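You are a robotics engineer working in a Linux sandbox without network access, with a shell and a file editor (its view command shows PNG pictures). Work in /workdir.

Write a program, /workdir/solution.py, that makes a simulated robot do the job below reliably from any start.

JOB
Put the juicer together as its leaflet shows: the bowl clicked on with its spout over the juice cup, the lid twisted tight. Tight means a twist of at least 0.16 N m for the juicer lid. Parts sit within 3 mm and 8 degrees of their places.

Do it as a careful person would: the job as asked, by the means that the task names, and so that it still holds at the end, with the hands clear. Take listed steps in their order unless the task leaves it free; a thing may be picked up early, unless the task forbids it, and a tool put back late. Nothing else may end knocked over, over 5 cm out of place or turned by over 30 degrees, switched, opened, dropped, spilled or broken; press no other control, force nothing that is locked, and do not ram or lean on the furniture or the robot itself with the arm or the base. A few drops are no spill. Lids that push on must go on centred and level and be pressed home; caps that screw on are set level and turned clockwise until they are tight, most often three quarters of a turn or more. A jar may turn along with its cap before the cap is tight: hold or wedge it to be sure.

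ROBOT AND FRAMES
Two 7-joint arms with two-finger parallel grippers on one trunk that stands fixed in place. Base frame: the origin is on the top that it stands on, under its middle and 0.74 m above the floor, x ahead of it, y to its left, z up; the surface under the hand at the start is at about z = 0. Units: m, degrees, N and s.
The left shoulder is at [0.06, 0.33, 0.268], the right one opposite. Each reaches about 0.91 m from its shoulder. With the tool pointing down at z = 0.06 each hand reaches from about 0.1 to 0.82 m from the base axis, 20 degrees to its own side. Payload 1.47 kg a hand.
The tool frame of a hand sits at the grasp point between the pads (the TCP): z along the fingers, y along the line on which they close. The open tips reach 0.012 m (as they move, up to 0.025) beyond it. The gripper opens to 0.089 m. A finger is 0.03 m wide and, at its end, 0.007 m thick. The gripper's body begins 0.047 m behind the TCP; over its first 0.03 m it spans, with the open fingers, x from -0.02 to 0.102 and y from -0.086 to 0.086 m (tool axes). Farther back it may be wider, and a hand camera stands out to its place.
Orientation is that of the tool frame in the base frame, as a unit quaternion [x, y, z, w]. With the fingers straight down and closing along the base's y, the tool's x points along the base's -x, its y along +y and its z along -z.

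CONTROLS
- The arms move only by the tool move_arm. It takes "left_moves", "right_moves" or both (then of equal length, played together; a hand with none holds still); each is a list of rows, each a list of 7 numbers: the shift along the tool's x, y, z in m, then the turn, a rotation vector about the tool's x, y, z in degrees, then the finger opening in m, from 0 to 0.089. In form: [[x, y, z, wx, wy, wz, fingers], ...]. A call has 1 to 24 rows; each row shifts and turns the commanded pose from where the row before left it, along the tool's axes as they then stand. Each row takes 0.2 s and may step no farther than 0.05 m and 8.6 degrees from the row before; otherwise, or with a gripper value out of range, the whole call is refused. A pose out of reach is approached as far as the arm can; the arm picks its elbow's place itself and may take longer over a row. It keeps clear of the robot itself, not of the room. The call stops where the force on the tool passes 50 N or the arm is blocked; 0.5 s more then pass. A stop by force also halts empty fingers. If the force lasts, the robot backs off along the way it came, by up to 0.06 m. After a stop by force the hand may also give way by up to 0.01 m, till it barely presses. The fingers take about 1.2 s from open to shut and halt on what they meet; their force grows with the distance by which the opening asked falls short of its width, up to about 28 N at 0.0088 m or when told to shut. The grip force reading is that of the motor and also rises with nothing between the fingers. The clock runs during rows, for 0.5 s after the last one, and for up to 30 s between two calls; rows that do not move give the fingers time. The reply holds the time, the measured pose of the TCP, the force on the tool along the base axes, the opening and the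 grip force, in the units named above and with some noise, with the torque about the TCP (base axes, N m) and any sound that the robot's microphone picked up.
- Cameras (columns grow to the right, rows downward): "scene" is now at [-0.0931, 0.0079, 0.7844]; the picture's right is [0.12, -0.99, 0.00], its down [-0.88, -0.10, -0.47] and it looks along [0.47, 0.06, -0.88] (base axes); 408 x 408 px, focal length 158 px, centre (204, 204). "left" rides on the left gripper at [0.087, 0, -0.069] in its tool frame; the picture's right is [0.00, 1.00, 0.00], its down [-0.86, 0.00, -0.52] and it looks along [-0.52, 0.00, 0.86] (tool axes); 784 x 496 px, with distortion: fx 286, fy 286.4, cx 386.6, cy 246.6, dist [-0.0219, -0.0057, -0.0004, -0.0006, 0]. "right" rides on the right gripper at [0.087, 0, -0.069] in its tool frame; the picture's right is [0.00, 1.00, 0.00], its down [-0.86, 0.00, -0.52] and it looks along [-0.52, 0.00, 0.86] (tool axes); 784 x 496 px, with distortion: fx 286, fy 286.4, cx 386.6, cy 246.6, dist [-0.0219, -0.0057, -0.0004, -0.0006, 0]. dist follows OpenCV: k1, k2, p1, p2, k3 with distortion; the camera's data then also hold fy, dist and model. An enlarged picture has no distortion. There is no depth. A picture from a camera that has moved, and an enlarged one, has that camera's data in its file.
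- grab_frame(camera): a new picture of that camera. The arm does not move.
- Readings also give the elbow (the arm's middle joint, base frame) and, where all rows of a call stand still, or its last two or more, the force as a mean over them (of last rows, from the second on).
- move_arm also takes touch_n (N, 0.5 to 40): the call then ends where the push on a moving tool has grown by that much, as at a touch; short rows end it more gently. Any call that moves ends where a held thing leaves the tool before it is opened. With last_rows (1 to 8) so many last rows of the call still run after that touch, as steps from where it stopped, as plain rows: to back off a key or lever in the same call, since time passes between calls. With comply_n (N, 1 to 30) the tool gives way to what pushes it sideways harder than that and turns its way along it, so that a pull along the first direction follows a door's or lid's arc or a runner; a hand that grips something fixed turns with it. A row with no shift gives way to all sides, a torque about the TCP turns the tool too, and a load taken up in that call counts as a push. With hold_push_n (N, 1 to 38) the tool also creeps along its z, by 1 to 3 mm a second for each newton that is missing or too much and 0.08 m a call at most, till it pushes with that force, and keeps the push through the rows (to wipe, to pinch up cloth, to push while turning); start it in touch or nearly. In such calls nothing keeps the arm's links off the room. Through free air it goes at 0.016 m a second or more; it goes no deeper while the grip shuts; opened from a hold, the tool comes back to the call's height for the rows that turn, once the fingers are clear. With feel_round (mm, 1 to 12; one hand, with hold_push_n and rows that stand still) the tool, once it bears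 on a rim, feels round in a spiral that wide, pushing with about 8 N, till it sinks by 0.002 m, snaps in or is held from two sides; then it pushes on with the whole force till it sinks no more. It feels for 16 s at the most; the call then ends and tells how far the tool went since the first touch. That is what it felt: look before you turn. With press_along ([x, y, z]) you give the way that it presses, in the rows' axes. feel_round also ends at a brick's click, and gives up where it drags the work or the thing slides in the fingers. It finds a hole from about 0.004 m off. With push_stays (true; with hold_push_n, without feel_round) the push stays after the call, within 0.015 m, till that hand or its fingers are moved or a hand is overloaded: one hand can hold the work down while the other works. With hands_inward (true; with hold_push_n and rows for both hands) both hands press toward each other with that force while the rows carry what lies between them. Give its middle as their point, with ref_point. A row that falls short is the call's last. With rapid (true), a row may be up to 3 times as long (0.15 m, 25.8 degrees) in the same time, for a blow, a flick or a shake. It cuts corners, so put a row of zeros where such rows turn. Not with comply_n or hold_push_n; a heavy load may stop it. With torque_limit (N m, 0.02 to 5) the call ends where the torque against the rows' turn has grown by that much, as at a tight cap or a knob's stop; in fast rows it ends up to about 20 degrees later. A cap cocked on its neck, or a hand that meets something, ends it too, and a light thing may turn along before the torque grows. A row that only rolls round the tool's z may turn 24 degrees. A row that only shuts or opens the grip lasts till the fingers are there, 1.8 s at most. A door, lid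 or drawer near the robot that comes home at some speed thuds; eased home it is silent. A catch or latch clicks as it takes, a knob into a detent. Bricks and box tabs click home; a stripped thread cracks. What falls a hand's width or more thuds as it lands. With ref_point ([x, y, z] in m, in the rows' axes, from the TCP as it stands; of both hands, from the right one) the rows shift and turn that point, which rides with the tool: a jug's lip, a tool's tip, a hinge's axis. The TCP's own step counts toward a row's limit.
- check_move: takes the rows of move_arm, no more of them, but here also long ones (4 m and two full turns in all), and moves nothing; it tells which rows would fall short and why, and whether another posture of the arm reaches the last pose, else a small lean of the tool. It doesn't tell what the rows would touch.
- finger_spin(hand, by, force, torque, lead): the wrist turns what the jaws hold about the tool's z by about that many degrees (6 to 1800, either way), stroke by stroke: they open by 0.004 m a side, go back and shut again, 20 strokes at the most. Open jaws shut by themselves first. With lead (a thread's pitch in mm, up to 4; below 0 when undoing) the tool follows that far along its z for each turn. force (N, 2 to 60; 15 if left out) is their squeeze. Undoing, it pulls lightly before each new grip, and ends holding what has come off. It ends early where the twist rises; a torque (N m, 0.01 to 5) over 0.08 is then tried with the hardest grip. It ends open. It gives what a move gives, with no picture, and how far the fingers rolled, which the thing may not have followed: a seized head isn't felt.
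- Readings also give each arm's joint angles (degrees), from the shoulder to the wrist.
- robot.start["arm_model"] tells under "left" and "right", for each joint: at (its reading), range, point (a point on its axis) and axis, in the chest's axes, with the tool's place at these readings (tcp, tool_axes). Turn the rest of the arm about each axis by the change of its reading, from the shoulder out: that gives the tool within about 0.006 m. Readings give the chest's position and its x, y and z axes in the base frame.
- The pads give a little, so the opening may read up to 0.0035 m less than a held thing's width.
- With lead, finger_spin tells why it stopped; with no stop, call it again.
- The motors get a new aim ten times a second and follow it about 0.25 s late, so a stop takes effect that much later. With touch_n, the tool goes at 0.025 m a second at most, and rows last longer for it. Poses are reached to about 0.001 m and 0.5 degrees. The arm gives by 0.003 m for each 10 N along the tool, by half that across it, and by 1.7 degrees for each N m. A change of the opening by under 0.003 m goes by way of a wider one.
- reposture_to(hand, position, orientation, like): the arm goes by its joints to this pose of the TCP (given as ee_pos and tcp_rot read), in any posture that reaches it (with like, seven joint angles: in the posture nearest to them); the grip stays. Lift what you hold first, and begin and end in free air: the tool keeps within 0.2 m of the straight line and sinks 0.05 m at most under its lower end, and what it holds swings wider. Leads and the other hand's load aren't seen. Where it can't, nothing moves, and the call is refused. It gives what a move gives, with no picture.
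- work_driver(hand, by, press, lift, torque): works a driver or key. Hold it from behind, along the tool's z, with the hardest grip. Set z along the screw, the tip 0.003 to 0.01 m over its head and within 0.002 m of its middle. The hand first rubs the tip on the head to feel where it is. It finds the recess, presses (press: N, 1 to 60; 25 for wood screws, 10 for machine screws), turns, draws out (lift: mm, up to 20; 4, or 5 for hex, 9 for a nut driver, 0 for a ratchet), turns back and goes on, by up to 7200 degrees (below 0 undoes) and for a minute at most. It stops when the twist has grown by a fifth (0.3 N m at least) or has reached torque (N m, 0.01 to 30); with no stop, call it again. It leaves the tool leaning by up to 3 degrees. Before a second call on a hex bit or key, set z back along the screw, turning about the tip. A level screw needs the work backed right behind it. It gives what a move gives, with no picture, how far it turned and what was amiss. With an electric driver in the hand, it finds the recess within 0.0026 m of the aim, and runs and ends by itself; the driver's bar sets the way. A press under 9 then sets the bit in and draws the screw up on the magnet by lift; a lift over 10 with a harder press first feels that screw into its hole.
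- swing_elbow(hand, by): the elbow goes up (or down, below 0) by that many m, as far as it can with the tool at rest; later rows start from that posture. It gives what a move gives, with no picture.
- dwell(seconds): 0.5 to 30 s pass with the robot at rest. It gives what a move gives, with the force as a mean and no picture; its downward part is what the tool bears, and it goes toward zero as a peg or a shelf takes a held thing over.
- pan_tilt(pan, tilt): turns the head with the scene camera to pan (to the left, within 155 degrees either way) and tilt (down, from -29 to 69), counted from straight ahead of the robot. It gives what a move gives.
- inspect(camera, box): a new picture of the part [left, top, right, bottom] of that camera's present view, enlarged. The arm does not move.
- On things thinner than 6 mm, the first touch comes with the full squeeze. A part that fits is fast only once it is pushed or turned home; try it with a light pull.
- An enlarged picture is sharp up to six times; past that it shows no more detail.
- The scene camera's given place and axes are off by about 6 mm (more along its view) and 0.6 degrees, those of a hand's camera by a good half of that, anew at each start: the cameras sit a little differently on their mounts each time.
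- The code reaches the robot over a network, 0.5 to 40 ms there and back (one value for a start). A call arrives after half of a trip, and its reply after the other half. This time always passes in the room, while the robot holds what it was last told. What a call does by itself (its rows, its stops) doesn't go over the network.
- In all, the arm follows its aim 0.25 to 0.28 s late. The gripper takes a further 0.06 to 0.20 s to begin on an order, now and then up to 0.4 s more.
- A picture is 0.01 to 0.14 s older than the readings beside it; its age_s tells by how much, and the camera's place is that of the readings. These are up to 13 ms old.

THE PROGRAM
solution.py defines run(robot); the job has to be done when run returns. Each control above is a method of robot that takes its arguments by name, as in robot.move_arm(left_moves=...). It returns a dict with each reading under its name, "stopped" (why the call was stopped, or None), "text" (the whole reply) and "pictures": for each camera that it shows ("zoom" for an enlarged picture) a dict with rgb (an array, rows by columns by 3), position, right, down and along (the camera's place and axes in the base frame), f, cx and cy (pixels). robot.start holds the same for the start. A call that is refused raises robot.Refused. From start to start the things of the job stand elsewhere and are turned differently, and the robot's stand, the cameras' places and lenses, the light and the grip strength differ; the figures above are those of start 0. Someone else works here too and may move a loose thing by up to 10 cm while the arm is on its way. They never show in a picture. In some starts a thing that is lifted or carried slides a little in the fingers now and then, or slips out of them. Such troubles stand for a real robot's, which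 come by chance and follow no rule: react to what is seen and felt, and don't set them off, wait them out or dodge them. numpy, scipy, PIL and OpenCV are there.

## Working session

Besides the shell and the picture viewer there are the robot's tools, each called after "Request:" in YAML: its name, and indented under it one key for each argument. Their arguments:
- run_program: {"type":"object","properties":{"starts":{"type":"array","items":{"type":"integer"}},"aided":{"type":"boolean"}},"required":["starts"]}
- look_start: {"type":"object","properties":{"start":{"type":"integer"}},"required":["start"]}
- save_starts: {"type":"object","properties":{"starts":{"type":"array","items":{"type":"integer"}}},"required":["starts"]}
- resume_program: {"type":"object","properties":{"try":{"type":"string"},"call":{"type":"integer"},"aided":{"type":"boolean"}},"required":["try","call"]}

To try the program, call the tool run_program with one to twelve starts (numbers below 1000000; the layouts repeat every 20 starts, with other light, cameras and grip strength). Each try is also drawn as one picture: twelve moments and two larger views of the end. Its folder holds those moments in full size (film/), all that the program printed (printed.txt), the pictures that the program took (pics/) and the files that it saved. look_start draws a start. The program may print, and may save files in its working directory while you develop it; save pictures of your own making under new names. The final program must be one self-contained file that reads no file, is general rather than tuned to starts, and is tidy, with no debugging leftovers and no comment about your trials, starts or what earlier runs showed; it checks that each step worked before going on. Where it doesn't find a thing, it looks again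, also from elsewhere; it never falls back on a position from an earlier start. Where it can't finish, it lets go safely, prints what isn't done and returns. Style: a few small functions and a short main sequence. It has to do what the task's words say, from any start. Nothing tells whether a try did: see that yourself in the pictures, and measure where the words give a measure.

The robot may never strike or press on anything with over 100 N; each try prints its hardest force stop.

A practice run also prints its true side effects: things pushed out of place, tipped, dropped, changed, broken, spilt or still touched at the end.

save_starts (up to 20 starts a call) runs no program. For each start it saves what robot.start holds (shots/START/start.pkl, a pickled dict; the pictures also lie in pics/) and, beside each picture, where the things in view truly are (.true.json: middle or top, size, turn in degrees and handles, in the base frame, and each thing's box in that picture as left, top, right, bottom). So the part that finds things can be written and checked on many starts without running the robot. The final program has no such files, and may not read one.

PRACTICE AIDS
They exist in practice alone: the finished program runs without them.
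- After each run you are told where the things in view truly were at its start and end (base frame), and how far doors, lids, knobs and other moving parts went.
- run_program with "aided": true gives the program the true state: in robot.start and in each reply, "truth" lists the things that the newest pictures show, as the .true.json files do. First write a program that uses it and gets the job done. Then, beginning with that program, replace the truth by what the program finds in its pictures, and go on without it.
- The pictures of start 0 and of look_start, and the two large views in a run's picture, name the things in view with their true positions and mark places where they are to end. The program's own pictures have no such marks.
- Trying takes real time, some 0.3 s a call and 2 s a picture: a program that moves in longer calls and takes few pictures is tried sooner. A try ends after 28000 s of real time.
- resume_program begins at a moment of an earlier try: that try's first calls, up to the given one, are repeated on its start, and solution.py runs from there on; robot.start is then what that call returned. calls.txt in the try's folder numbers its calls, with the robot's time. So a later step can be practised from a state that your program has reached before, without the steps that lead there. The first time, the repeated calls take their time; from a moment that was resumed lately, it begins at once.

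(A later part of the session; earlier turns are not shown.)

```bash
cd /workdir && cat src/c_vision.py src/d_find.py
```

```text
# ---------------------------------------------------------------- pictures

class View:
    """An enlarged picture with its camera, corrected for how the camera sits on its mount."""

    def __init__(self, picture, mount=np.zeros(6)):
        self.f = picture["f"]
        self.centre = np.array([picture["cx"], picture["cy"]]) - 0.5
        self.image = cv2.GaussianBlur(np.sqrt(picture["rgb"].astype("f4") / 255), (0, 0), 1.0)
        self.open = np.ones(self.image.shape[:2], "u1")
        axes = np.array([picture[name] for name in ("right", "down", "along")]).T
        self.nominal = pose_of(*picture["position"], Rotation.from_matrix(axes).as_rotvec())
        self.set_mount(mount)

    def set_mount(self, mount):
        self.camera = self.nominal @ pose_of(*mount[:3], mount[3:])
        self.eye = self.camera[:3, 3]

    def project(self, points):
        seen = (points - self.eye) @ self.camera[:3, :3]
        return self.centre + self.f * seen[..., :2] / np.maximum(seen[..., 2:], 0.01)

    def scale(self, points):
        """The length that one pixel covers at these points."""
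        return (points - self.eye) @ self.camera[:3, 2] / self.f

    def cover(self, points, margin=0.0):
        """Marks what lies within the outline of these points as hidden."""
        border = cv2.convexHull(np.clip(self.project(points), -1e4, 1e4).astype("i4"))
        cv2.fillConvexPoly(self.open, border, 0)
        cv2.polylines(self.open, [border], True, 0, 1 + int(2 * margin / max(1e-4, self.scale(points).mean())))

    def cells(self, pixels):
        """The rows and columns of the pixels, and whether they are in sight."""
        columns, rows = np.moveaxis(np.clip(pixels + 0.5, 0, np.array(self.open.shape[::-1]) - 1).astype(int), -1, 0)
        inside = (columns > 2) & (rows > 2) & (columns < self.open.shape[1] - 3) & (rows < self.open.shape[0] - 3)
        return rows, columns, inside & (self.open[rows, columns] > 0)

    @cached_property
    def tints(self):
        """For each colour of the things, how much each pixel and its neighbours look like it."""
        image = self.image ** 2 + 0.02
        warm, yellow = np.log(image[..., 0] / image[..., 1]), np.log(image[..., 1] / image[..., 2])
        dark = np.log(np.percentile(image.mean(-1), 90) / image.mean(-1))
        tints = {"green": ramp(warm, 0.05, -0.03) * ramp(yellow, 0.0, 0.08),
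                 "yellow": ramp(yellow, 0.15, 0.3) * ramp(warm - 0.22 * yellow, 0.12, 0.06) * ramp(warm, -0.05, 0.02),
                 "orange": ramp(warm, 0.3, 0.45) * ramp(yellow, 0.4, 0.7),
                 "brown": ramp(warm, 0.3, 0.45) * ramp(dark, 0.4, 0.9),
                 "dark": ramp(dark, 0.5, 1.1),
                 "white": ramp(dark, 0.7, 0.3) * ramp(yellow, 0.35, 0.2)}
        return {name: cv2.blur(cv2.dilate(tint, np.ones((3, 3))), (3, 3)) for name, tint in tints.items()}

    @cached_property
    def edge_distances(self):
        """For each of 8 directions, the distance in pixels to the nearest edge that runs that way."""
        dx, dy = (cv2.Sobel(self.image, -1, *order, scale=1000 / 8).astype("i2") for order in ((1, 0), (0, 1)))
        edges = cv2.Canny(dx, dy, 7, 14, L2gradient=True) > 0
        dx, dy = dx.astype("f4"), dy.astype("f4")
        runs = np.arctan2(-2 * (dx * dy).sum(-1), (dy * dy - dx * dx).sum(-1))
        return np.array([cv2.distanceTransform((~edges | (np.cos(runs - k * np.pi / 4) < 0.8)).astype("u1"), cv2.DIST_L2, 3)
                         for k in range(8)])

    def sample(self, pixels):
        return cv2.remap(self.image, pixels.astype("f4"), None, cv2.INTER_LINEAR, borderMode=cv2.BORDER_REPLICATE)


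def ring_points(count, radius, z, y=0.0, x=0.0):
    """Points along a level circle, each followed by its tangent."""
    angles = np.linspace(0, 2 * np.pi, max(3, int(count)), endpoint=False)
    c, s = np.cos(angles), np.sin(angles)
    return np.c_[x + radius * c, y + radius * s, z + 0 * c, -s, c, 0 * c]


def line_points(count, start, end):
    """Points along straight edges, each followed by its tangent."""
    count = max(1, int(count))
    along = (end - start)[..., None, :]
    points = start[..., None, :] + along * (np.arange(count)[:, None] + 0.5) / count
    return np.concatenate([points, 0 * points + unit(along)], -1)


def rod_edges(eyes, start, end, start_radius, end_radius):
    """The two edges that a round wall shows to each eye."""
    axis = unit(end - start)
    along = (eyes - start) @ axis[:, None]
    toward = eyes - start - along * axis
    radius = start_radius + (end_radius - start_radius) * along / np.linalg.norm(end - start)
    cosine = np.clip(radius / np.linalg.norm(toward, axis=-1, keepdims=True), -1, 1)
    for side in (1, -1):
        out = cosine * unit(toward) + side * np.sqrt(1 - cosine ** 2) * np.cross(axis, unit(toward))
        yield start + start_radius * out, end + end_radius * out


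def hidden(points, eyes, tubes):
    """Which points a part's own tubes hide from each eye; all in the part's frame."""
    (x, y, z), (dx, dy, dz) = np.moveaxis(points, -1, 0), np.moveaxis(eyes[..., None, :] - points + 1e-9, -1, 0)
    a, b, c = dx * dx + dy * dy, x * dx + y * dy, x * x + y * y
    behind = np.zeros(dx.shape, bool)
    for outer, inner, bottom, top in tubes:
        ends = np.clip([(bottom - z) / dz, (top - z) / dz], 0, 1)
        t = np.array([np.clip(-b / a, ends.min(0), ends.max(0)), *ends])
        squares = (a * t + 2 * b) * t + c
        behind |= (squares[0] < (outer - 0.0003) ** 2) & (squares.max(0) > (inner + 0.0003) ** 2) & (abs(t[1] - t[2]) > 1e-3)
    return behind


def outline(shape, eyes, spacing, count=0):
    """For each eye, a shape's edge points with their tangents, and which of them can be seen."""
    edges = [ring_points(count or max(0.024, 2 * np.pi * ring[0]) / spacing + 3, *ring) for ring in shape.rings]
    for start, end in np.reshape(shape.lines, (-1, 2, 3)):
        edges.append(line_points(np.linalg.norm(end - start) / spacing, start, end))
    for start, end, *radii in shape.rods:
        start, end = np.array([start, end])
        edges += [line_points(np.linalg.norm(end - start) / spacing, *edge) for edge in rod_edges(eyes, start, end, *radii)]
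    edges = np.concatenate([np.broadcast_to(some, eyes.shape[:-1] + some.shape[-2:]) for some in edges], -2)
    return edges, ~hidden(edges[..., :3], eyes, shape.tubes)


def match(view, shape, pose, reach):
    """Pairs the shape's edge points with edges of the picture within reach of them."""
    edges, seen = outline(shape, apply(inv(pose), view.eye[None])[0], 0.003)
    points = apply(pose, edges[:, :3])
    pixels = view.project(points)
    keep = seen & view.cells(pixels)[2]
    if keep.sum() < 10:
        return np.zeros((0, 9))
    edges, points, pixels = edges[keep], points[keep], pixels[keep]
    normals = (view.project(points + 1e-4 * edges[:, 3:] @ pose[:3, :3].T) - pixels)[:, ::-1] * [1, -1]
    normals /= np.linalg.norm(normals, axis=1, keepdims=True)
    scale = view.scale(points)
    width = max(2.0, reach / np.median(scale))
    offsets = span(np.ceil(width) + 1, 0.5)
    profiles = view.sample(pixels[:, None] + offsets[:, None] * normals[:, None])
    slopes = np.linalg.norm(profiles[:, 2:] - profiles[:, :-2], axis=-1)
    before, here, after, offsets = slopes[:, :-2], slopes[:, 1:-1], slopes[:, 2:], offsets[2:-2]
    peaks = here * (here >= after) * (here > before) * np.exp(-(offsets / width) ** 2)
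    best = np.arange(len(peaks)), peaks.argmax(1)
    shift = offsets[best[1]] + 0.25 * (before - after)[best] / np.minimum((before - 2 * here + after)[best], -1e-9)
    shift = np.where(peaks[best] > 0.004, shift, 1e3)
    return np.c_[edges[:, :3], pixels + shift[:, None] * normals, normals * scale[:, None], here[best], scale]


def pivot(pose, height):
    """A level frame at a point this far up a part's axis."""
    return pose_of(*(pose[..., :3, 3] + height * pose[..., :3, 2]).T)


def nudged(pose, change, frame):
    """The pose shifted by change[:3] and turned by change[3:6] in this frame."""
    return frame @ pose_of(*change.T[:3], change[..., 3:6]) @ inv(frame) @ pose


def misfits(view, pose, pairs):
    return ((view.project(apply(pose, pairs[:, :3])) - pairs[:, 3:5]) * pairs[:, 5:7]).sum(1)


def descend(residuals, x, spread, scale):
    """A few robust Gauss-Newton steps; spread is how far from zero each unknown is expected to be."""
    for _ in range(4):
        now = residuals(x)
        slopes = np.transpose([(residuals(x + step) - now) / 1e-6 for step in 1e-6 * np.eye(len(x))])
        weighted = slopes.T / (1 + (now / scale) ** 2) / 0.001 ** 2
        x = x - np.linalg.solve(weighted @ slopes + np.diag(spread ** -2.0), weighted @ now + x / spread ** 2)
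    return x


def fit(shape, view, pose, spread, frame=None):
    """Refines a pose by the edges in a view; also gives the share of the edges that were found in place."""
    change, frame = np.zeros(6), pivot(pose, shape.height) if frame is None else frame
    for reach in (0.0015, 0.0015, 0.001, 0.0008):
        pairs = match(view, shape, nudged(pose, change, frame), reach)
        change = descend(lambda x: misfits(view, nudged(pose, x, frame), pairs), change, np.array(spread), 0.3 * reach)
    pose = nudged(pose, change, frame)
    return pose, (abs(misfits(view, pose, pairs)) < 0.0005).sum() / (len(pairs) + 10)


def contrast(view, poses, dark, light):
    """For each pose, how much darker the edge points of one shape show than those of the other."""
    eyes, levels, in_sight = apply(inv(poses), view.eye[None])[:, 0], [], True
    for shape in (dark, light):
        edges, seen = outline(shape, eyes, 0.002, 48)
        pixels = view.project(apply(poses, edges[..., :3]))
        levels.append(view.sample(pixels).mean(-1) + 0.05)
        in_sight = in_sight & seen & view.cells(pixels)[2]
    return (np.clip(np.log(levels[1] / levels[0]), -0.3, 0.3) * in_sight).sum(1) / (in_sight.sum(1) + 10)


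# ---------------------------------------------------------------- finding things

TABLE = (0.35, 0.08), (0.29, 0.66)      # middle and half size of the area that is searched
SURE_SCORE, FAIR_SCORE, LEAST_SCORE, LEAST_SHARE = 0.48, 0.42, 0.33, 0.5
FLAT, TUMBLED = (1, 1, 0.15, 0, 0, 1), (1,) * 6
STANDING = (0.007, 0.007, 0.002, 1e-4, 1e-4, 0.1)       # how far a thing may be off: three shifts, three turns
ASKEW = (0.007, 0.007, 0.003, 0.05, 0.05, 0.1)
GRIPPED = (0.004, 1e-4, 0.005, 0.001, 0.15, 0.001)
PINCHED = (0.004, 0.0005, 0.005, 0.025, 0.15, 0.05)
GUIDING = (0.004, 0.004, 0.001, 0.003, 0.003, 0.02)
SEATED = (0.002, 0.002, 0.003, 0.08, 0.08, 0.05)


def tint_score(shape, views, poses, occlude):
    """For each pose, the share of the shape's marks that show their colour, less where it shows all round too."""
    points = np.vstack([ring_points(3 + 100 * ring[0], *ring)[:, :3] for _, *ring in shape.marks])
    middles = apply(poses, np.array([[0, 0, shape.height / 2]]))
    halo = ring_points(10, np.hypot(shape.height / 2, abs(points[:, :2]).max()) + 0.012, 0)[:, :3]
    shown, count = 0.0, 0.3 * len(points)
    for view in views:
        tint = view.tints[shape.marks[0][0]]
        rows, columns, seen = view.cells(view.project(middles + halo @ view.camera[:3, :3].T))
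        around = (tint[rows, columns] * seen).mean(1, keepdims=True)
        rows, columns, seen = view.cells(view.project(apply(poses, points)))
        if occlude:
            seen &= ~hidden(points, apply(inv(poses), view.eye[None])[:, 0], shape.tubes)
        shown, count = shown + (tint[rows, columns] * (1 - around) * seen).sum(1), count + seen.sum(1)
    return 1.2 * shown / count


def edge_score(shape, view, poses, tolerance):
    """For each pose, the share of the shape's edges that lie near such an edge of the picture, clutter aside."""
    edges, seen = outline(shape, apply(inv(poses), view.eye[None])[:, 0], shape.height / 5)
    points = apply(poses, edges[..., :3])
    pixels = view.project(points)
    ahead = view.project(apply(poses, edges[..., :3] + 1e-4 * edges[..., 3:])) - pixels
    runs = np.round(np.arctan2(ahead[..., 1], ahead[..., 0]) * 8 / np.pi).astype(int)
    rows, columns, inside = view.cells(pixels)
    along, across = (1 / (1 + (view.edge_distances[(runs + k) % 8, rows, columns] * view.scale(points) / tolerance) ** 2)
                     for k in (0, 4))
    seen, count = seen & inside, seen.sum(1)
    return np.maximum(0, ((along - 0.6 * across) * seen).sum(1)) / (0.55 * seen.sum(1) + 0.45 * count + 1)


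def score(shape, views, poses, tolerance=0.002):
    """How well each pose explains the views: about 0.6 where a thing shows clearly."""
    edges = np.linalg.norm([edge_score(shape, view, poses, tolerance) for view in views], 3, axis=0)
    return edges * (0.1 + tint_score(shape, views, poses, True))


def jittered(shape, poses, sizes, frame=None):
    """The poses shifted and turned at random by about these six sizes, some also spun about their axis."""
    spins = RANDOM.uniform(-np.pi, np.pi, len(poses)) * RANDOM.choice([0, 0.03, 1], len(poses)) * bool(shape.rings)
    frame = pivot(poses, shape.height / 2) if frame is None else frame
    return nudged(poses, RANDOM.normal(size=(len(poses), 6)) * sizes, frame) @ spin(spins)


def leading(poses, values, count, cell):
    """The poses of highest value, no two of them in the same cell."""
    poses = poses[np.argsort(-values)]
    _, firsts = np.unique(np.round(poses[:, :3, 3] / cell) @ [1e8, 1e4, 1], return_index=True)
    return poses[np.sort(firsts)[:count]]


def search(shape, views, poses, free, tolerances=(0.006, 0.002), frame=None):
    """The best pose near the given ones, and its score; free weighs the shifts and turns that are tried."""
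    if len(poses) > 5000:
        poses = leading(poses, tint_score(shape, views, poses, False), 3000, 0.008)
    for tolerance, keep in zip(np.geomspace(*tolerances, 8), (150, 90, 50, 30, 20, 12, 8, 5)):
        best = leading(poses, score(shape, views, poses, tolerance), keep, 0.5 * tolerance)
        sizes = 0.5 * tolerance * np.multiply(free, [1, 1, 1, *[2 / shape.height] * 3])
        poses = np.concatenate([best, jittered(shape, np.repeat(best, 3 + 200 // keep, 0), sizes, frame)])
    scores = score(shape, views, poses, tolerances[1])
    return poses[scores.argmax()], scores.max()


def aligned(name, pose, like):
    """A round part's pose, spun about its axis to be nearest to another."""
    return pose if name == BASE else pose @ spin(-yaw_of(inv(like) @ pose))


def measure(name, shape, view, expected, spread, frame=None):
    """A part's pose in a close view, and the share of its edges in place; spread tells how it may have moved."""
    free, starts = np.minimum(1, np.divide(spread, [0.002] * 3 + [0.05] * 3)), [expected]
    for wide, tolerance in ((0.5, 0.0015), (2, 0.004)):
        seeds = jittered(shape, np.tile(expected, (1000, 1, 1)), np.multiply(spread, wide), frame)
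        starts.append(aligned(name, search(shape, [view], seeds, free, (tolerance, 0.0008), frame)[0], expected))
    fits = [fit(shape, view, start, spread, frame) for start in starts]
    pose, share = max(fits, key=lambda found: found[1] + 0.02 * (found is fits[0]))
    return headed(view, pose, 25 * DEG) if name == BOWL else pose, share


def headed(view, pose, reach):
    """The bowl's pose, spun by up to this angle to where its dark spout and handle stand out best."""
    poses = pose @ spin(span(reach, 0.25 * DEG))
    within, beside = (Shape(0, [], [], [], [(*ends, radius + more, radius + more) for *ends, radius in FITTINGS])
                      for more in (-0.0015, 0.0015))
    return poses[contrast(view, poses, within, beside).argmax()]


def leaning_sieve(view, seat):
    """The sieve's pose in the cage, where its mesh stands out best from its dark bands; its foot may be off centre."""
    sieve = SHAPES[SIEVE]
    bands = replace(sieve, rods=(), rings=[(0.0415, 0.078), (0.04, 0.0715), (0.026, 0.007)])
    mesh = replace(sieve, rods=(), rings=[(0.0385, 0.078), (0.0395, 0.0665), (0.027, 0.012)])
    poses, top = np.tile(seat, (3000, 1, 1)), pivot(seat, sieve.height)
    for shift, tilt in ((0.001, 0.13), (0.0007, 0.02), (0.0004, 0.01)):
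        poses = nudged(poses, RANDOM.normal(size=(len(poses), 6)) * [shift, shift, 0, tilt, tilt, 0], top)
        poses = raised(poses, seat[2, 3] - apply(poses, hull(SIEVE))[..., 2].min(-1))
        poses = np.repeat(poses[np.argsort(-contrast(view, poses, bands, mesh))[:30]], 20, 0)
    return poses[0]


def resting(name, tilt):
    """The pose of a part that rests on the table over the origin with its axis tilted so."""
    pose = lean(tilt) @ pose_of(z=-SHAPES[name].height / 2)
    return raised(pose, -apply(pose, hull(name))[..., 2].min(-1))


def strewn(stances, middle, reach, count):
    """Random poses in these stances within reach (x, y) of the middle, with any heading."""
    x, y, heading, roll = RANDOM.uniform(-1, 1, (4, count))
    stances = np.resize(stances, (count, 4, 4))
    return pose_of(middle[0] + reach[0] * x, middle[1] + reach[1] * y) @ spin(np.pi * heading) @ stances @ spin(np.pi * roll)


def find_loose(name, views, area):
    """Searches an area of the table for a part, standing or fallen over; gives its pose and the score."""
    best, steepest = (None, 0.0), 100 * DEG if name == BOWL else np.pi
    for tilt in (0.0, SHAPES[name].lying, steepest, np.linspace(0, steepest, 40)):
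        poses = strewn(raised(resting(name, tilt), 0.002), *area, 50000 if np.any(tilt) else 30000)
        pose, value = search(SHAPES[name], views, poses, TUMBLED if np.ndim(tilt) else FLAT)
        if value > best[1] + 0.03 or best[0] is None:
            best = pose, value
        if best[1] > SURE_SCORE:
            break
    return best


def find_leaflet(views):
    x, y, heading = RANDOM.uniform(-1, 1, (3, 4000))
    return search(SHAPES[LEAFLET], views, pose_of(0.52 + 0.15 * x, 0.1 + 0.25 * y) @ spin(0.15 * heading), (1, 1, 0, 0, 0, 0.5))


def reconcile(views, poses):
    """The camera's mount and the base's pose that suit all views, in each of which the base was found."""
    shape = SHAPES[BASE]
    start = upright(poses[score(shape, views, np.array(poses), 0.004).argmax()])
    poses = [pose @ spin(yaw_of(start) - yaw_of(pose)) for pose in poses]
    spread = np.array([0.02, 0.02, 1e-6, 1e-6, 1e-6, 0.1] + [0.004] * 3 + [0.4 * DEG] * 3)
    x = np.zeros(12)
    for scale in (0.004, 0.0005, 0.0003, 0.0003):
        pairs = [match(view, shape, pose, 0.001) for view, pose in zip(views, poses)]

        def residuals(x):
            for view in views:
                view.set_mount(x[6:])
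            return np.concatenate([misfits(view, nudged(start, x, pivot(start, 0)), some) for view, some in zip(views, pairs)])

        x = descend(residuals, x, spread, scale)
        poses = [nudged(start, x, pivot(start, 0))] * len(views)
    return x[6:], poses[0], np.mean(abs(residuals(x)) < 0.0005)


def calibrate(views, poses):
    """Like reconcile, but finds the base anew in each view as the mount gets better known."""
    results = []
    for _ in range(3):
        results.append(reconcile(views, poses))
        mount, pose, share = max(results, key=lambda result: result[2])
        for view in views:
            view.set_mount(mount)
        poses = [measure(BASE, SHAPES[BASE], view, pose, STANDING)[0] for view in views]
    return mount, pose, share
```

```bash
cd /workdir && cat src/e_arm.py
```

```text
# ---------------------------------------------------------------- keeping clear

SHOULDERS = {"left": np.array([0.06, 0.33, 0.268]), "right": np.array([0.06, -0.33, 0.268])}
ROBOT_POSTS = [(0.06, 0.33, 0.065, 1.0), (0.06, -0.33, 0.065, 1.0), (0.0, 0.0, 0.07, 1.0)]
UNSEEN_HEIGHT = 0.13    # taken for whatever stands beyond the outermost things


def tip_reach(opening):
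    """How far the finger tips stand out beyond the TCP."""
    return np.interp(opening, [0, 0.02, 0.045, 0.06, 0.07, 0.08, 0.089],
                     [0.0245, 0.025, 0.0235, 0.021, 0.0185, 0.0155, 0.012])


def finger_points(opening, side):
    tip, pad = tip_reach(opening), opening / 2
    profile = [(pad, tip), (pad + 0.0065, tip), (pad + 0.013, tip - 0.01), (pad + 0.022, -0.018),
               (0.045 + 0.45 * opening, -0.04), (pad, tip - 0.04)]
    return np.array([(x, side * y, z) for y, z in profile for x in (-0.015, 0, 0.015)])


def hand_points(opening):
    """Points on the outside of fingers, body, camera and wrist, in the tool frame."""
    body = grid([-0.03, 0, 0.035], [-0.053, 0, 0.053], [-0.047, -0.1])
    camera = grid([0.05, 0.07, 0.107], [-0.02, 0, 0.02], [-0.056, -0.1])
    wrist = grid([-0.045, 0.045], [-0.045, 0.045], [-0.17, -0.25])
    return np.vstack([finger_points(opening, 1), finger_points(opening, -1), body, camera, wrist])


def posts(name, pose):
    """Rows (x, y, radius, top) of upright cylinders that cover a thing."""
    tilt = tilt_of(pose)
    rows = []
    for x, y, radius, top in SHAPES[name].bulk:
        for z in (top,) if tilt < 0.2 else (0.2 * top, 0.8 * top):
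            place = apply(pose, np.array([[x, y, z]]))[0]
            rows.append((*place[:2], radius, place[2] + radius * np.sin(tilt) + (tilt >= 0.2) * 0.2 * top * abs(np.cos(tilt))))
    return rows


class Room:
    """What a hand has to keep clear of, as upright obstacles that each have a height."""

    def __init__(self, things, sides):
        self.posts = np.array(ROBOT_POSTS + [row for name, pose in things.items() for row in posts(name, pose)])
        self.card, self.sides = things.get(LEAFLET, pose_of(x=2.0)), sides
        self.stairs = np.arange(8) / 8
        self.tops = np.r_[self.posts[:, 3], CARD_HEIGHT * (self.stairs + 1 / 8), UNSEEN_HEIGHT, 1.0]

    def beside(self, points):
        """How far each point is beside each obstacle: the things, the leaflet's slope, the unseen sides, the back."""
        x, y = points[..., :1], points[..., 1:2]
        things = np.hypot(x - self.posts[:, 0], y - self.posts[:, 1]) - self.posts[:, 2]
        on_card = apply(inv(self.card), points)
        card = np.maximum(CARD_FRONT + (CARD_RIDGE - CARD_FRONT) * self.stairs - on_card[..., :1],
                          abs(on_card[..., 1:2]) - CARD_SIDE - 0.005)
        return np.concatenate([things, card, np.minimum(y - self.sides[0], self.sides[1] - y),
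                               CARD_BACK - on_card[..., :1]], -1)

    def clearance(self, points):
        """For each set of points, its least distance from anything; the table counts less strictly."""
        return np.minimum(np.maximum(self.beside(points), points[..., 2:] - self.tops).min((-1, -2)),
                          5 * (points[..., 2].min(-1) - 0.006))

    def lowest(self, way, points, floor, margins):
        """For each pose at height 0, how far up it has to go to pass over all that comes within the margin."""
        points = apply(way, points)
        below = np.where(self.beside(points) < margins[:, None, None], self.tops + 0.026, floor).max(-1)
        return (np.maximum(below, floor) - points[..., 2]).max(-1)


# ---------------------------------------------------------------- the arms

CAMERA = pose_of(0.087, 0, -0.069) @ lean(-31.15 * DEG) @ spin(90 * DEG)
WRIST_RANGE, WRIST_LENGTH = 130 * DEG, 0.247
CRUISE_HEIGHT = 0.42


def rows_along(way, opening):
    return [[*map(float, (*step[:3, 3], *turn_of(step) / DEG, opening))] for step in inv(way[:-1]) @ way[1:]]


def evenly(way, step):
    """Poses along a way that lie at most one step and 7 degrees apart."""
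    turns = Rotation.from_matrix(way[:, :3, :3])
    sizes = np.maximum(gap(way[:-1], way[1:]) / step, (turns[:-1].inv() * turns[1:]).magnitude() / (7 * DEG))
    along = np.r_[0, np.cumsum(sizes + 1e-6)]
    marks = np.linspace(0, along[-1], int(along[-1]) + 2)
    return pose_of(*(np.interp(marks, along, way[:, i, 3]) for i in range(3)), Slerp(along, turns)(marks).as_rotvec())


class Arm:
    """One arm with its gripper and camera."""

    def __init__(self, robot, side, sounds):
        self.robot, self.side, self.shoulder, self.sounds = robot, side, SHOULDERS[side], sounds
        self.reply = robot.start
        self.opening = min(0.089, self.read("grip_width"))
        self.aim, self.mount = self.pose, np.zeros(6)
        self.load = self.site = self.grip = None    # the part in the hand, where it is held, the tool in its frame

    def call(self, control, **arguments):
        reply = getattr(self.robot, control)(**arguments)
        self.sounds.append(str(reply.get("heard")))
        return reply

    def read(self, name):
        return self.reply[f"{self.side}_{name}"]

    @property
    def pose(self):
        return pose_of(*self.read("ee_pos"), Rotation.from_quat(self.read("tcp_rot")).as_rotvec())

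    @property
    def load_pose(self):
        return self.pose @ inv(self.grip)

    @property
    def points(self):
        """Points on the outside of the hand and of what it holds, in the tool frame."""
        load = [apply(inv(self.grip), hull(self.load))] if self.load else []
        return np.vstack([hand_points(self.opening), *load])

    def forearm(self, poses):
        """For each tool pose, points under the forearm near the wrist."""
        roots = backed(poses, WRIST_LENGTH)[:, None, :3, 3]
        sag = 0.04 + 0.1 * np.sin(tilt_of(poses))
        points = roots + np.array([[0.05], [0.2]]) * (self.shoulder - roots) - np.outer(sag, [0, 0, 1])[:, None]
        return (points[:, None] + grid(*[[-0.03, 0.03]] * 2, [0])[:, None]).reshape(len(poses), -1, 3)

    def holds(self):
        return 0.4 * self.site.width < self.read("grip_width") < self.site.width + 0.008

    def wrist(self, poses):
        """The wrist's turn from the middle of its range, where the camera points away from the shoulder."""
        out = poses[..., :2, 3] - self.shoulder[:2]
        return wrap(yaw_of(poses @ DOWN) - np.arctan2(out[..., 1], out[..., 0]) - np.pi)

    def reaches(self, poses):
        root = backed(poses, WRIST_LENGTH)[..., :3, 3] - self.shoulder
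        out = np.hypot(root[..., 0], root[..., 1]) - 0.076
        stretch = np.hypot(out, root[..., 2])
        return ((out > 0.06) & (stretch > 0.125) & (stretch < 0.62) & (abs(self.wrist(poses)) < WRIST_RANGE)
                & (poses[..., 2, 2] < -np.cos(70 * DEG)))

    def confirms(self, *goals):
        """Asks the robot whether the arm gets to these poses, one after the other."""
        way = [self.pose]
        for goal in goals:
            between = self.sweep(way[-1], goal, (0, 0))[7::8]
            between[:, 2, 3] = np.linspace(way[-1][2, 3], goal[2, 3], len(between) + 1)[1:]
            way += list(between)
        return "short" not in self.call("check_move", **{f"{self.side}_moves": rows_along(np.array(way), 0.04)})["text"]

    def send(self, way, **options):
        """Runs one call along the way and keeps track of the commanded pose; tells why it stopped, or None."""
        self.reply = self.call("move_arm", **{f"{self.side}_moves": rows_along(way, self.opening)}, **options)
        error = inv(way[-1]) @ self.pose
        shift, turn = error[:3, 3], turn_of(error)
        astray = self.reply["stopped"] or "hold_push_n" in options or np.linalg.norm([*shift, *0.1 * turn]) > 0.003
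        self.aim = self.pose if astray else way[-1] @ pose_of(*0.3 * shift, 0.3 * turn)
        if self.load and not self.holds():
            name, self.load = self.load, None
            raise Mishap(f"the {name} has left the fingers")
        return self.reply["stopped"]

    def move(self, *way, step=0.04, **options):
        """Moves through the poses; tells why it stopped, or None."""
        stop = None
        while len(way) and not stop:
            way = evenly(np.array([self.aim, *way]), step)
            stop, way = self.send(way[:25], **options), way[25:]
        return stop

    def press(self, force, goal=None):
        """Bears straight down with this force, on the spot or on the way to a pose."""
        way = np.array([self.aim] * 6) if goal is None else evenly(np.array([self.aim, goal]), 0.01)
        self.send(way, hold_push_n=force, press_along=[float(value) for value in -self.aim[2, :3]])

    def fingers(self, opening):
        self.opening = opening
        self.send(np.array([self.aim] * 2))

    def let_go(self):
        """Opens the fingers a little, without flinging the part, and draws them back."""
        self.load = None
        for opening in (self.site.width + 0.006, self.site.width + 0.016):
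            if opening > self.opening:
                self.fingers(opening)
        self.move(backed(self.aim, 0.06), step=0.02)

    def lift_elbow(self):
        """Swings the elbow back up where it has drifted off to the side."""
        out, elbow = self.pose[:2, 3] - self.shoulder[:2], self.read("elbow") - self.shoulder
        if abs(out[0] * elbow[1] - out[1] * elbow[0]) > 0.08 * np.linalg.norm(out) and self.pose[2, 2] < -0.9:
            with suppress(self.robot.Refused):
                self.reply = self.call("swing_elbow", hand=self.side, by=0.3)

    def sweep(self, start, goal, bends):
        """Poses at height 0 from start to goal, bent sideways, round the shoulder and within the wrist's range."""
        ends = np.array([start, goal])
        out = ends[:, :2, 3] - self.shoulder[:2]
        wrists = self.wrist(ends)
        leans = [turn_of(end) for end in inv(spin(yaw_of(ends @ DOWN)) @ DOWN) @ ends]
        ahead, t = out[1] - out[0], np.linspace(0, 1, 40)[:, None]
        at = out[0] + t * ahead + (bends[0] * np.sin(np.pi * t) + bends[1] * np.sin(2 * np.pi * t)) * ahead[::-1] * [-1, 1]
        at *= np.maximum(1, min(0.22, *np.linalg.norm(out, axis=1)) / np.linalg.norm(at, axis=1, keepdims=True))
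        yaws = np.arctan2(at[:, 1], at[:, 0]) + np.pi + np.linspace(*wrists, len(t))
        return pose_of(*(at + self.shoulder[:2]).T) @ spin(yaws) @ DOWN @ pose_of(turn=np.linspace(*leans, len(t)))

    def route(self, goal, room, bends):
        """A way to the goal that is no higher than it has to be with a load, and well up without one."""
        way, points = self.sweep(self.pose, goal, bends), self.points
        gone = np.r_[0, np.cumsum(gap(way[:-1], way[1:]))]
        margins = np.minimum(0.02, 0.004 + 0.3 * np.minimum(gone, gone[-1] - gone))
        heights = maximum_filter1d(room.lowest(way, points, 0.028 if self.load else UNSEEN_HEIGHT, margins), 3)
        if not self.load:
            heights = np.maximum(heights, np.linspace(self.pose[2, 3], goal[2, 3], len(way)))
        heights = np.minimum(heights, CRUISE_HEIGHT)
        heights[:2], heights[-3:] = np.maximum(heights[:2], self.pose[2, 3]), np.maximum(heights[-3:], goal[2, 3])
        way[:, 2, 3] = heights
        drop = apply(way, points)[..., 2].min(-1)
        return way, (drop[1:] * np.diff(gone)).sum() + 0.03 * abs(np.diff(heights)).sum() + 0.01 * (~self.reaches(way)).sum()

    def travel(self, goal, room):
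        """Goes to the goal past all things."""
        bends = grid(span(0.4, 0.1), span(0.1, 0.1)) if self.load else [(0, 0)]
        way, _ = min((self.route(goal, room, bend) for bend in bends), key=lambda route: route[1])
        step = 0.025 if self.load else 0.04
        stop = (gap(self.pose, way[0]) > 0.005 and self.move(way[0], step=step)) or self.move(*way[1:], step=step)
        if not stop:
            self.lift_elbow()
            stop = gap(self.pose, goal) > 0.004 and self.move(goal, step=step)
        if stop or gap(self.pose, goal) > 0.012:
            raise Mishap(f"the {self.side} hand did not get through")

    def look(self, points, margin=0.0):
        """An enlarged picture of these points, in which the fingers count as hiding what lies behind them."""
        points = (points[:, None] + grid(*[[-margin, margin]] * 2, [0])).reshape(-1, 3)
        seen = apply(inv(self.pose @ CAMERA), points)
        pixels = np.array([386.6, 246.6]) + 286 * seen[:, :2] / np.maximum(seen[:, 2:], 0.02)
        size = np.array([784, 496])
        low, high = np.clip(pixels.min(0), 0, size), np.clip(pixels.max(0), 0, size)
        extent = size * np.clip(((high - low) / size).max(), 1 / 6, 1)
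        corner = np.clip((low + high - extent) / 2, 0, size - extent)
        return self.picture([int(value) for value in (*corner, *corner + extent)])

    def picture(self, box):
        view = View(self.call("inspect", camera=self.side, box=box)["pictures"]["zoom"], self.mount)
        for side in (1, -1):
            view.cover(apply(self.pose, finger_points(self.read("grip_width"), side)))
        return view
```

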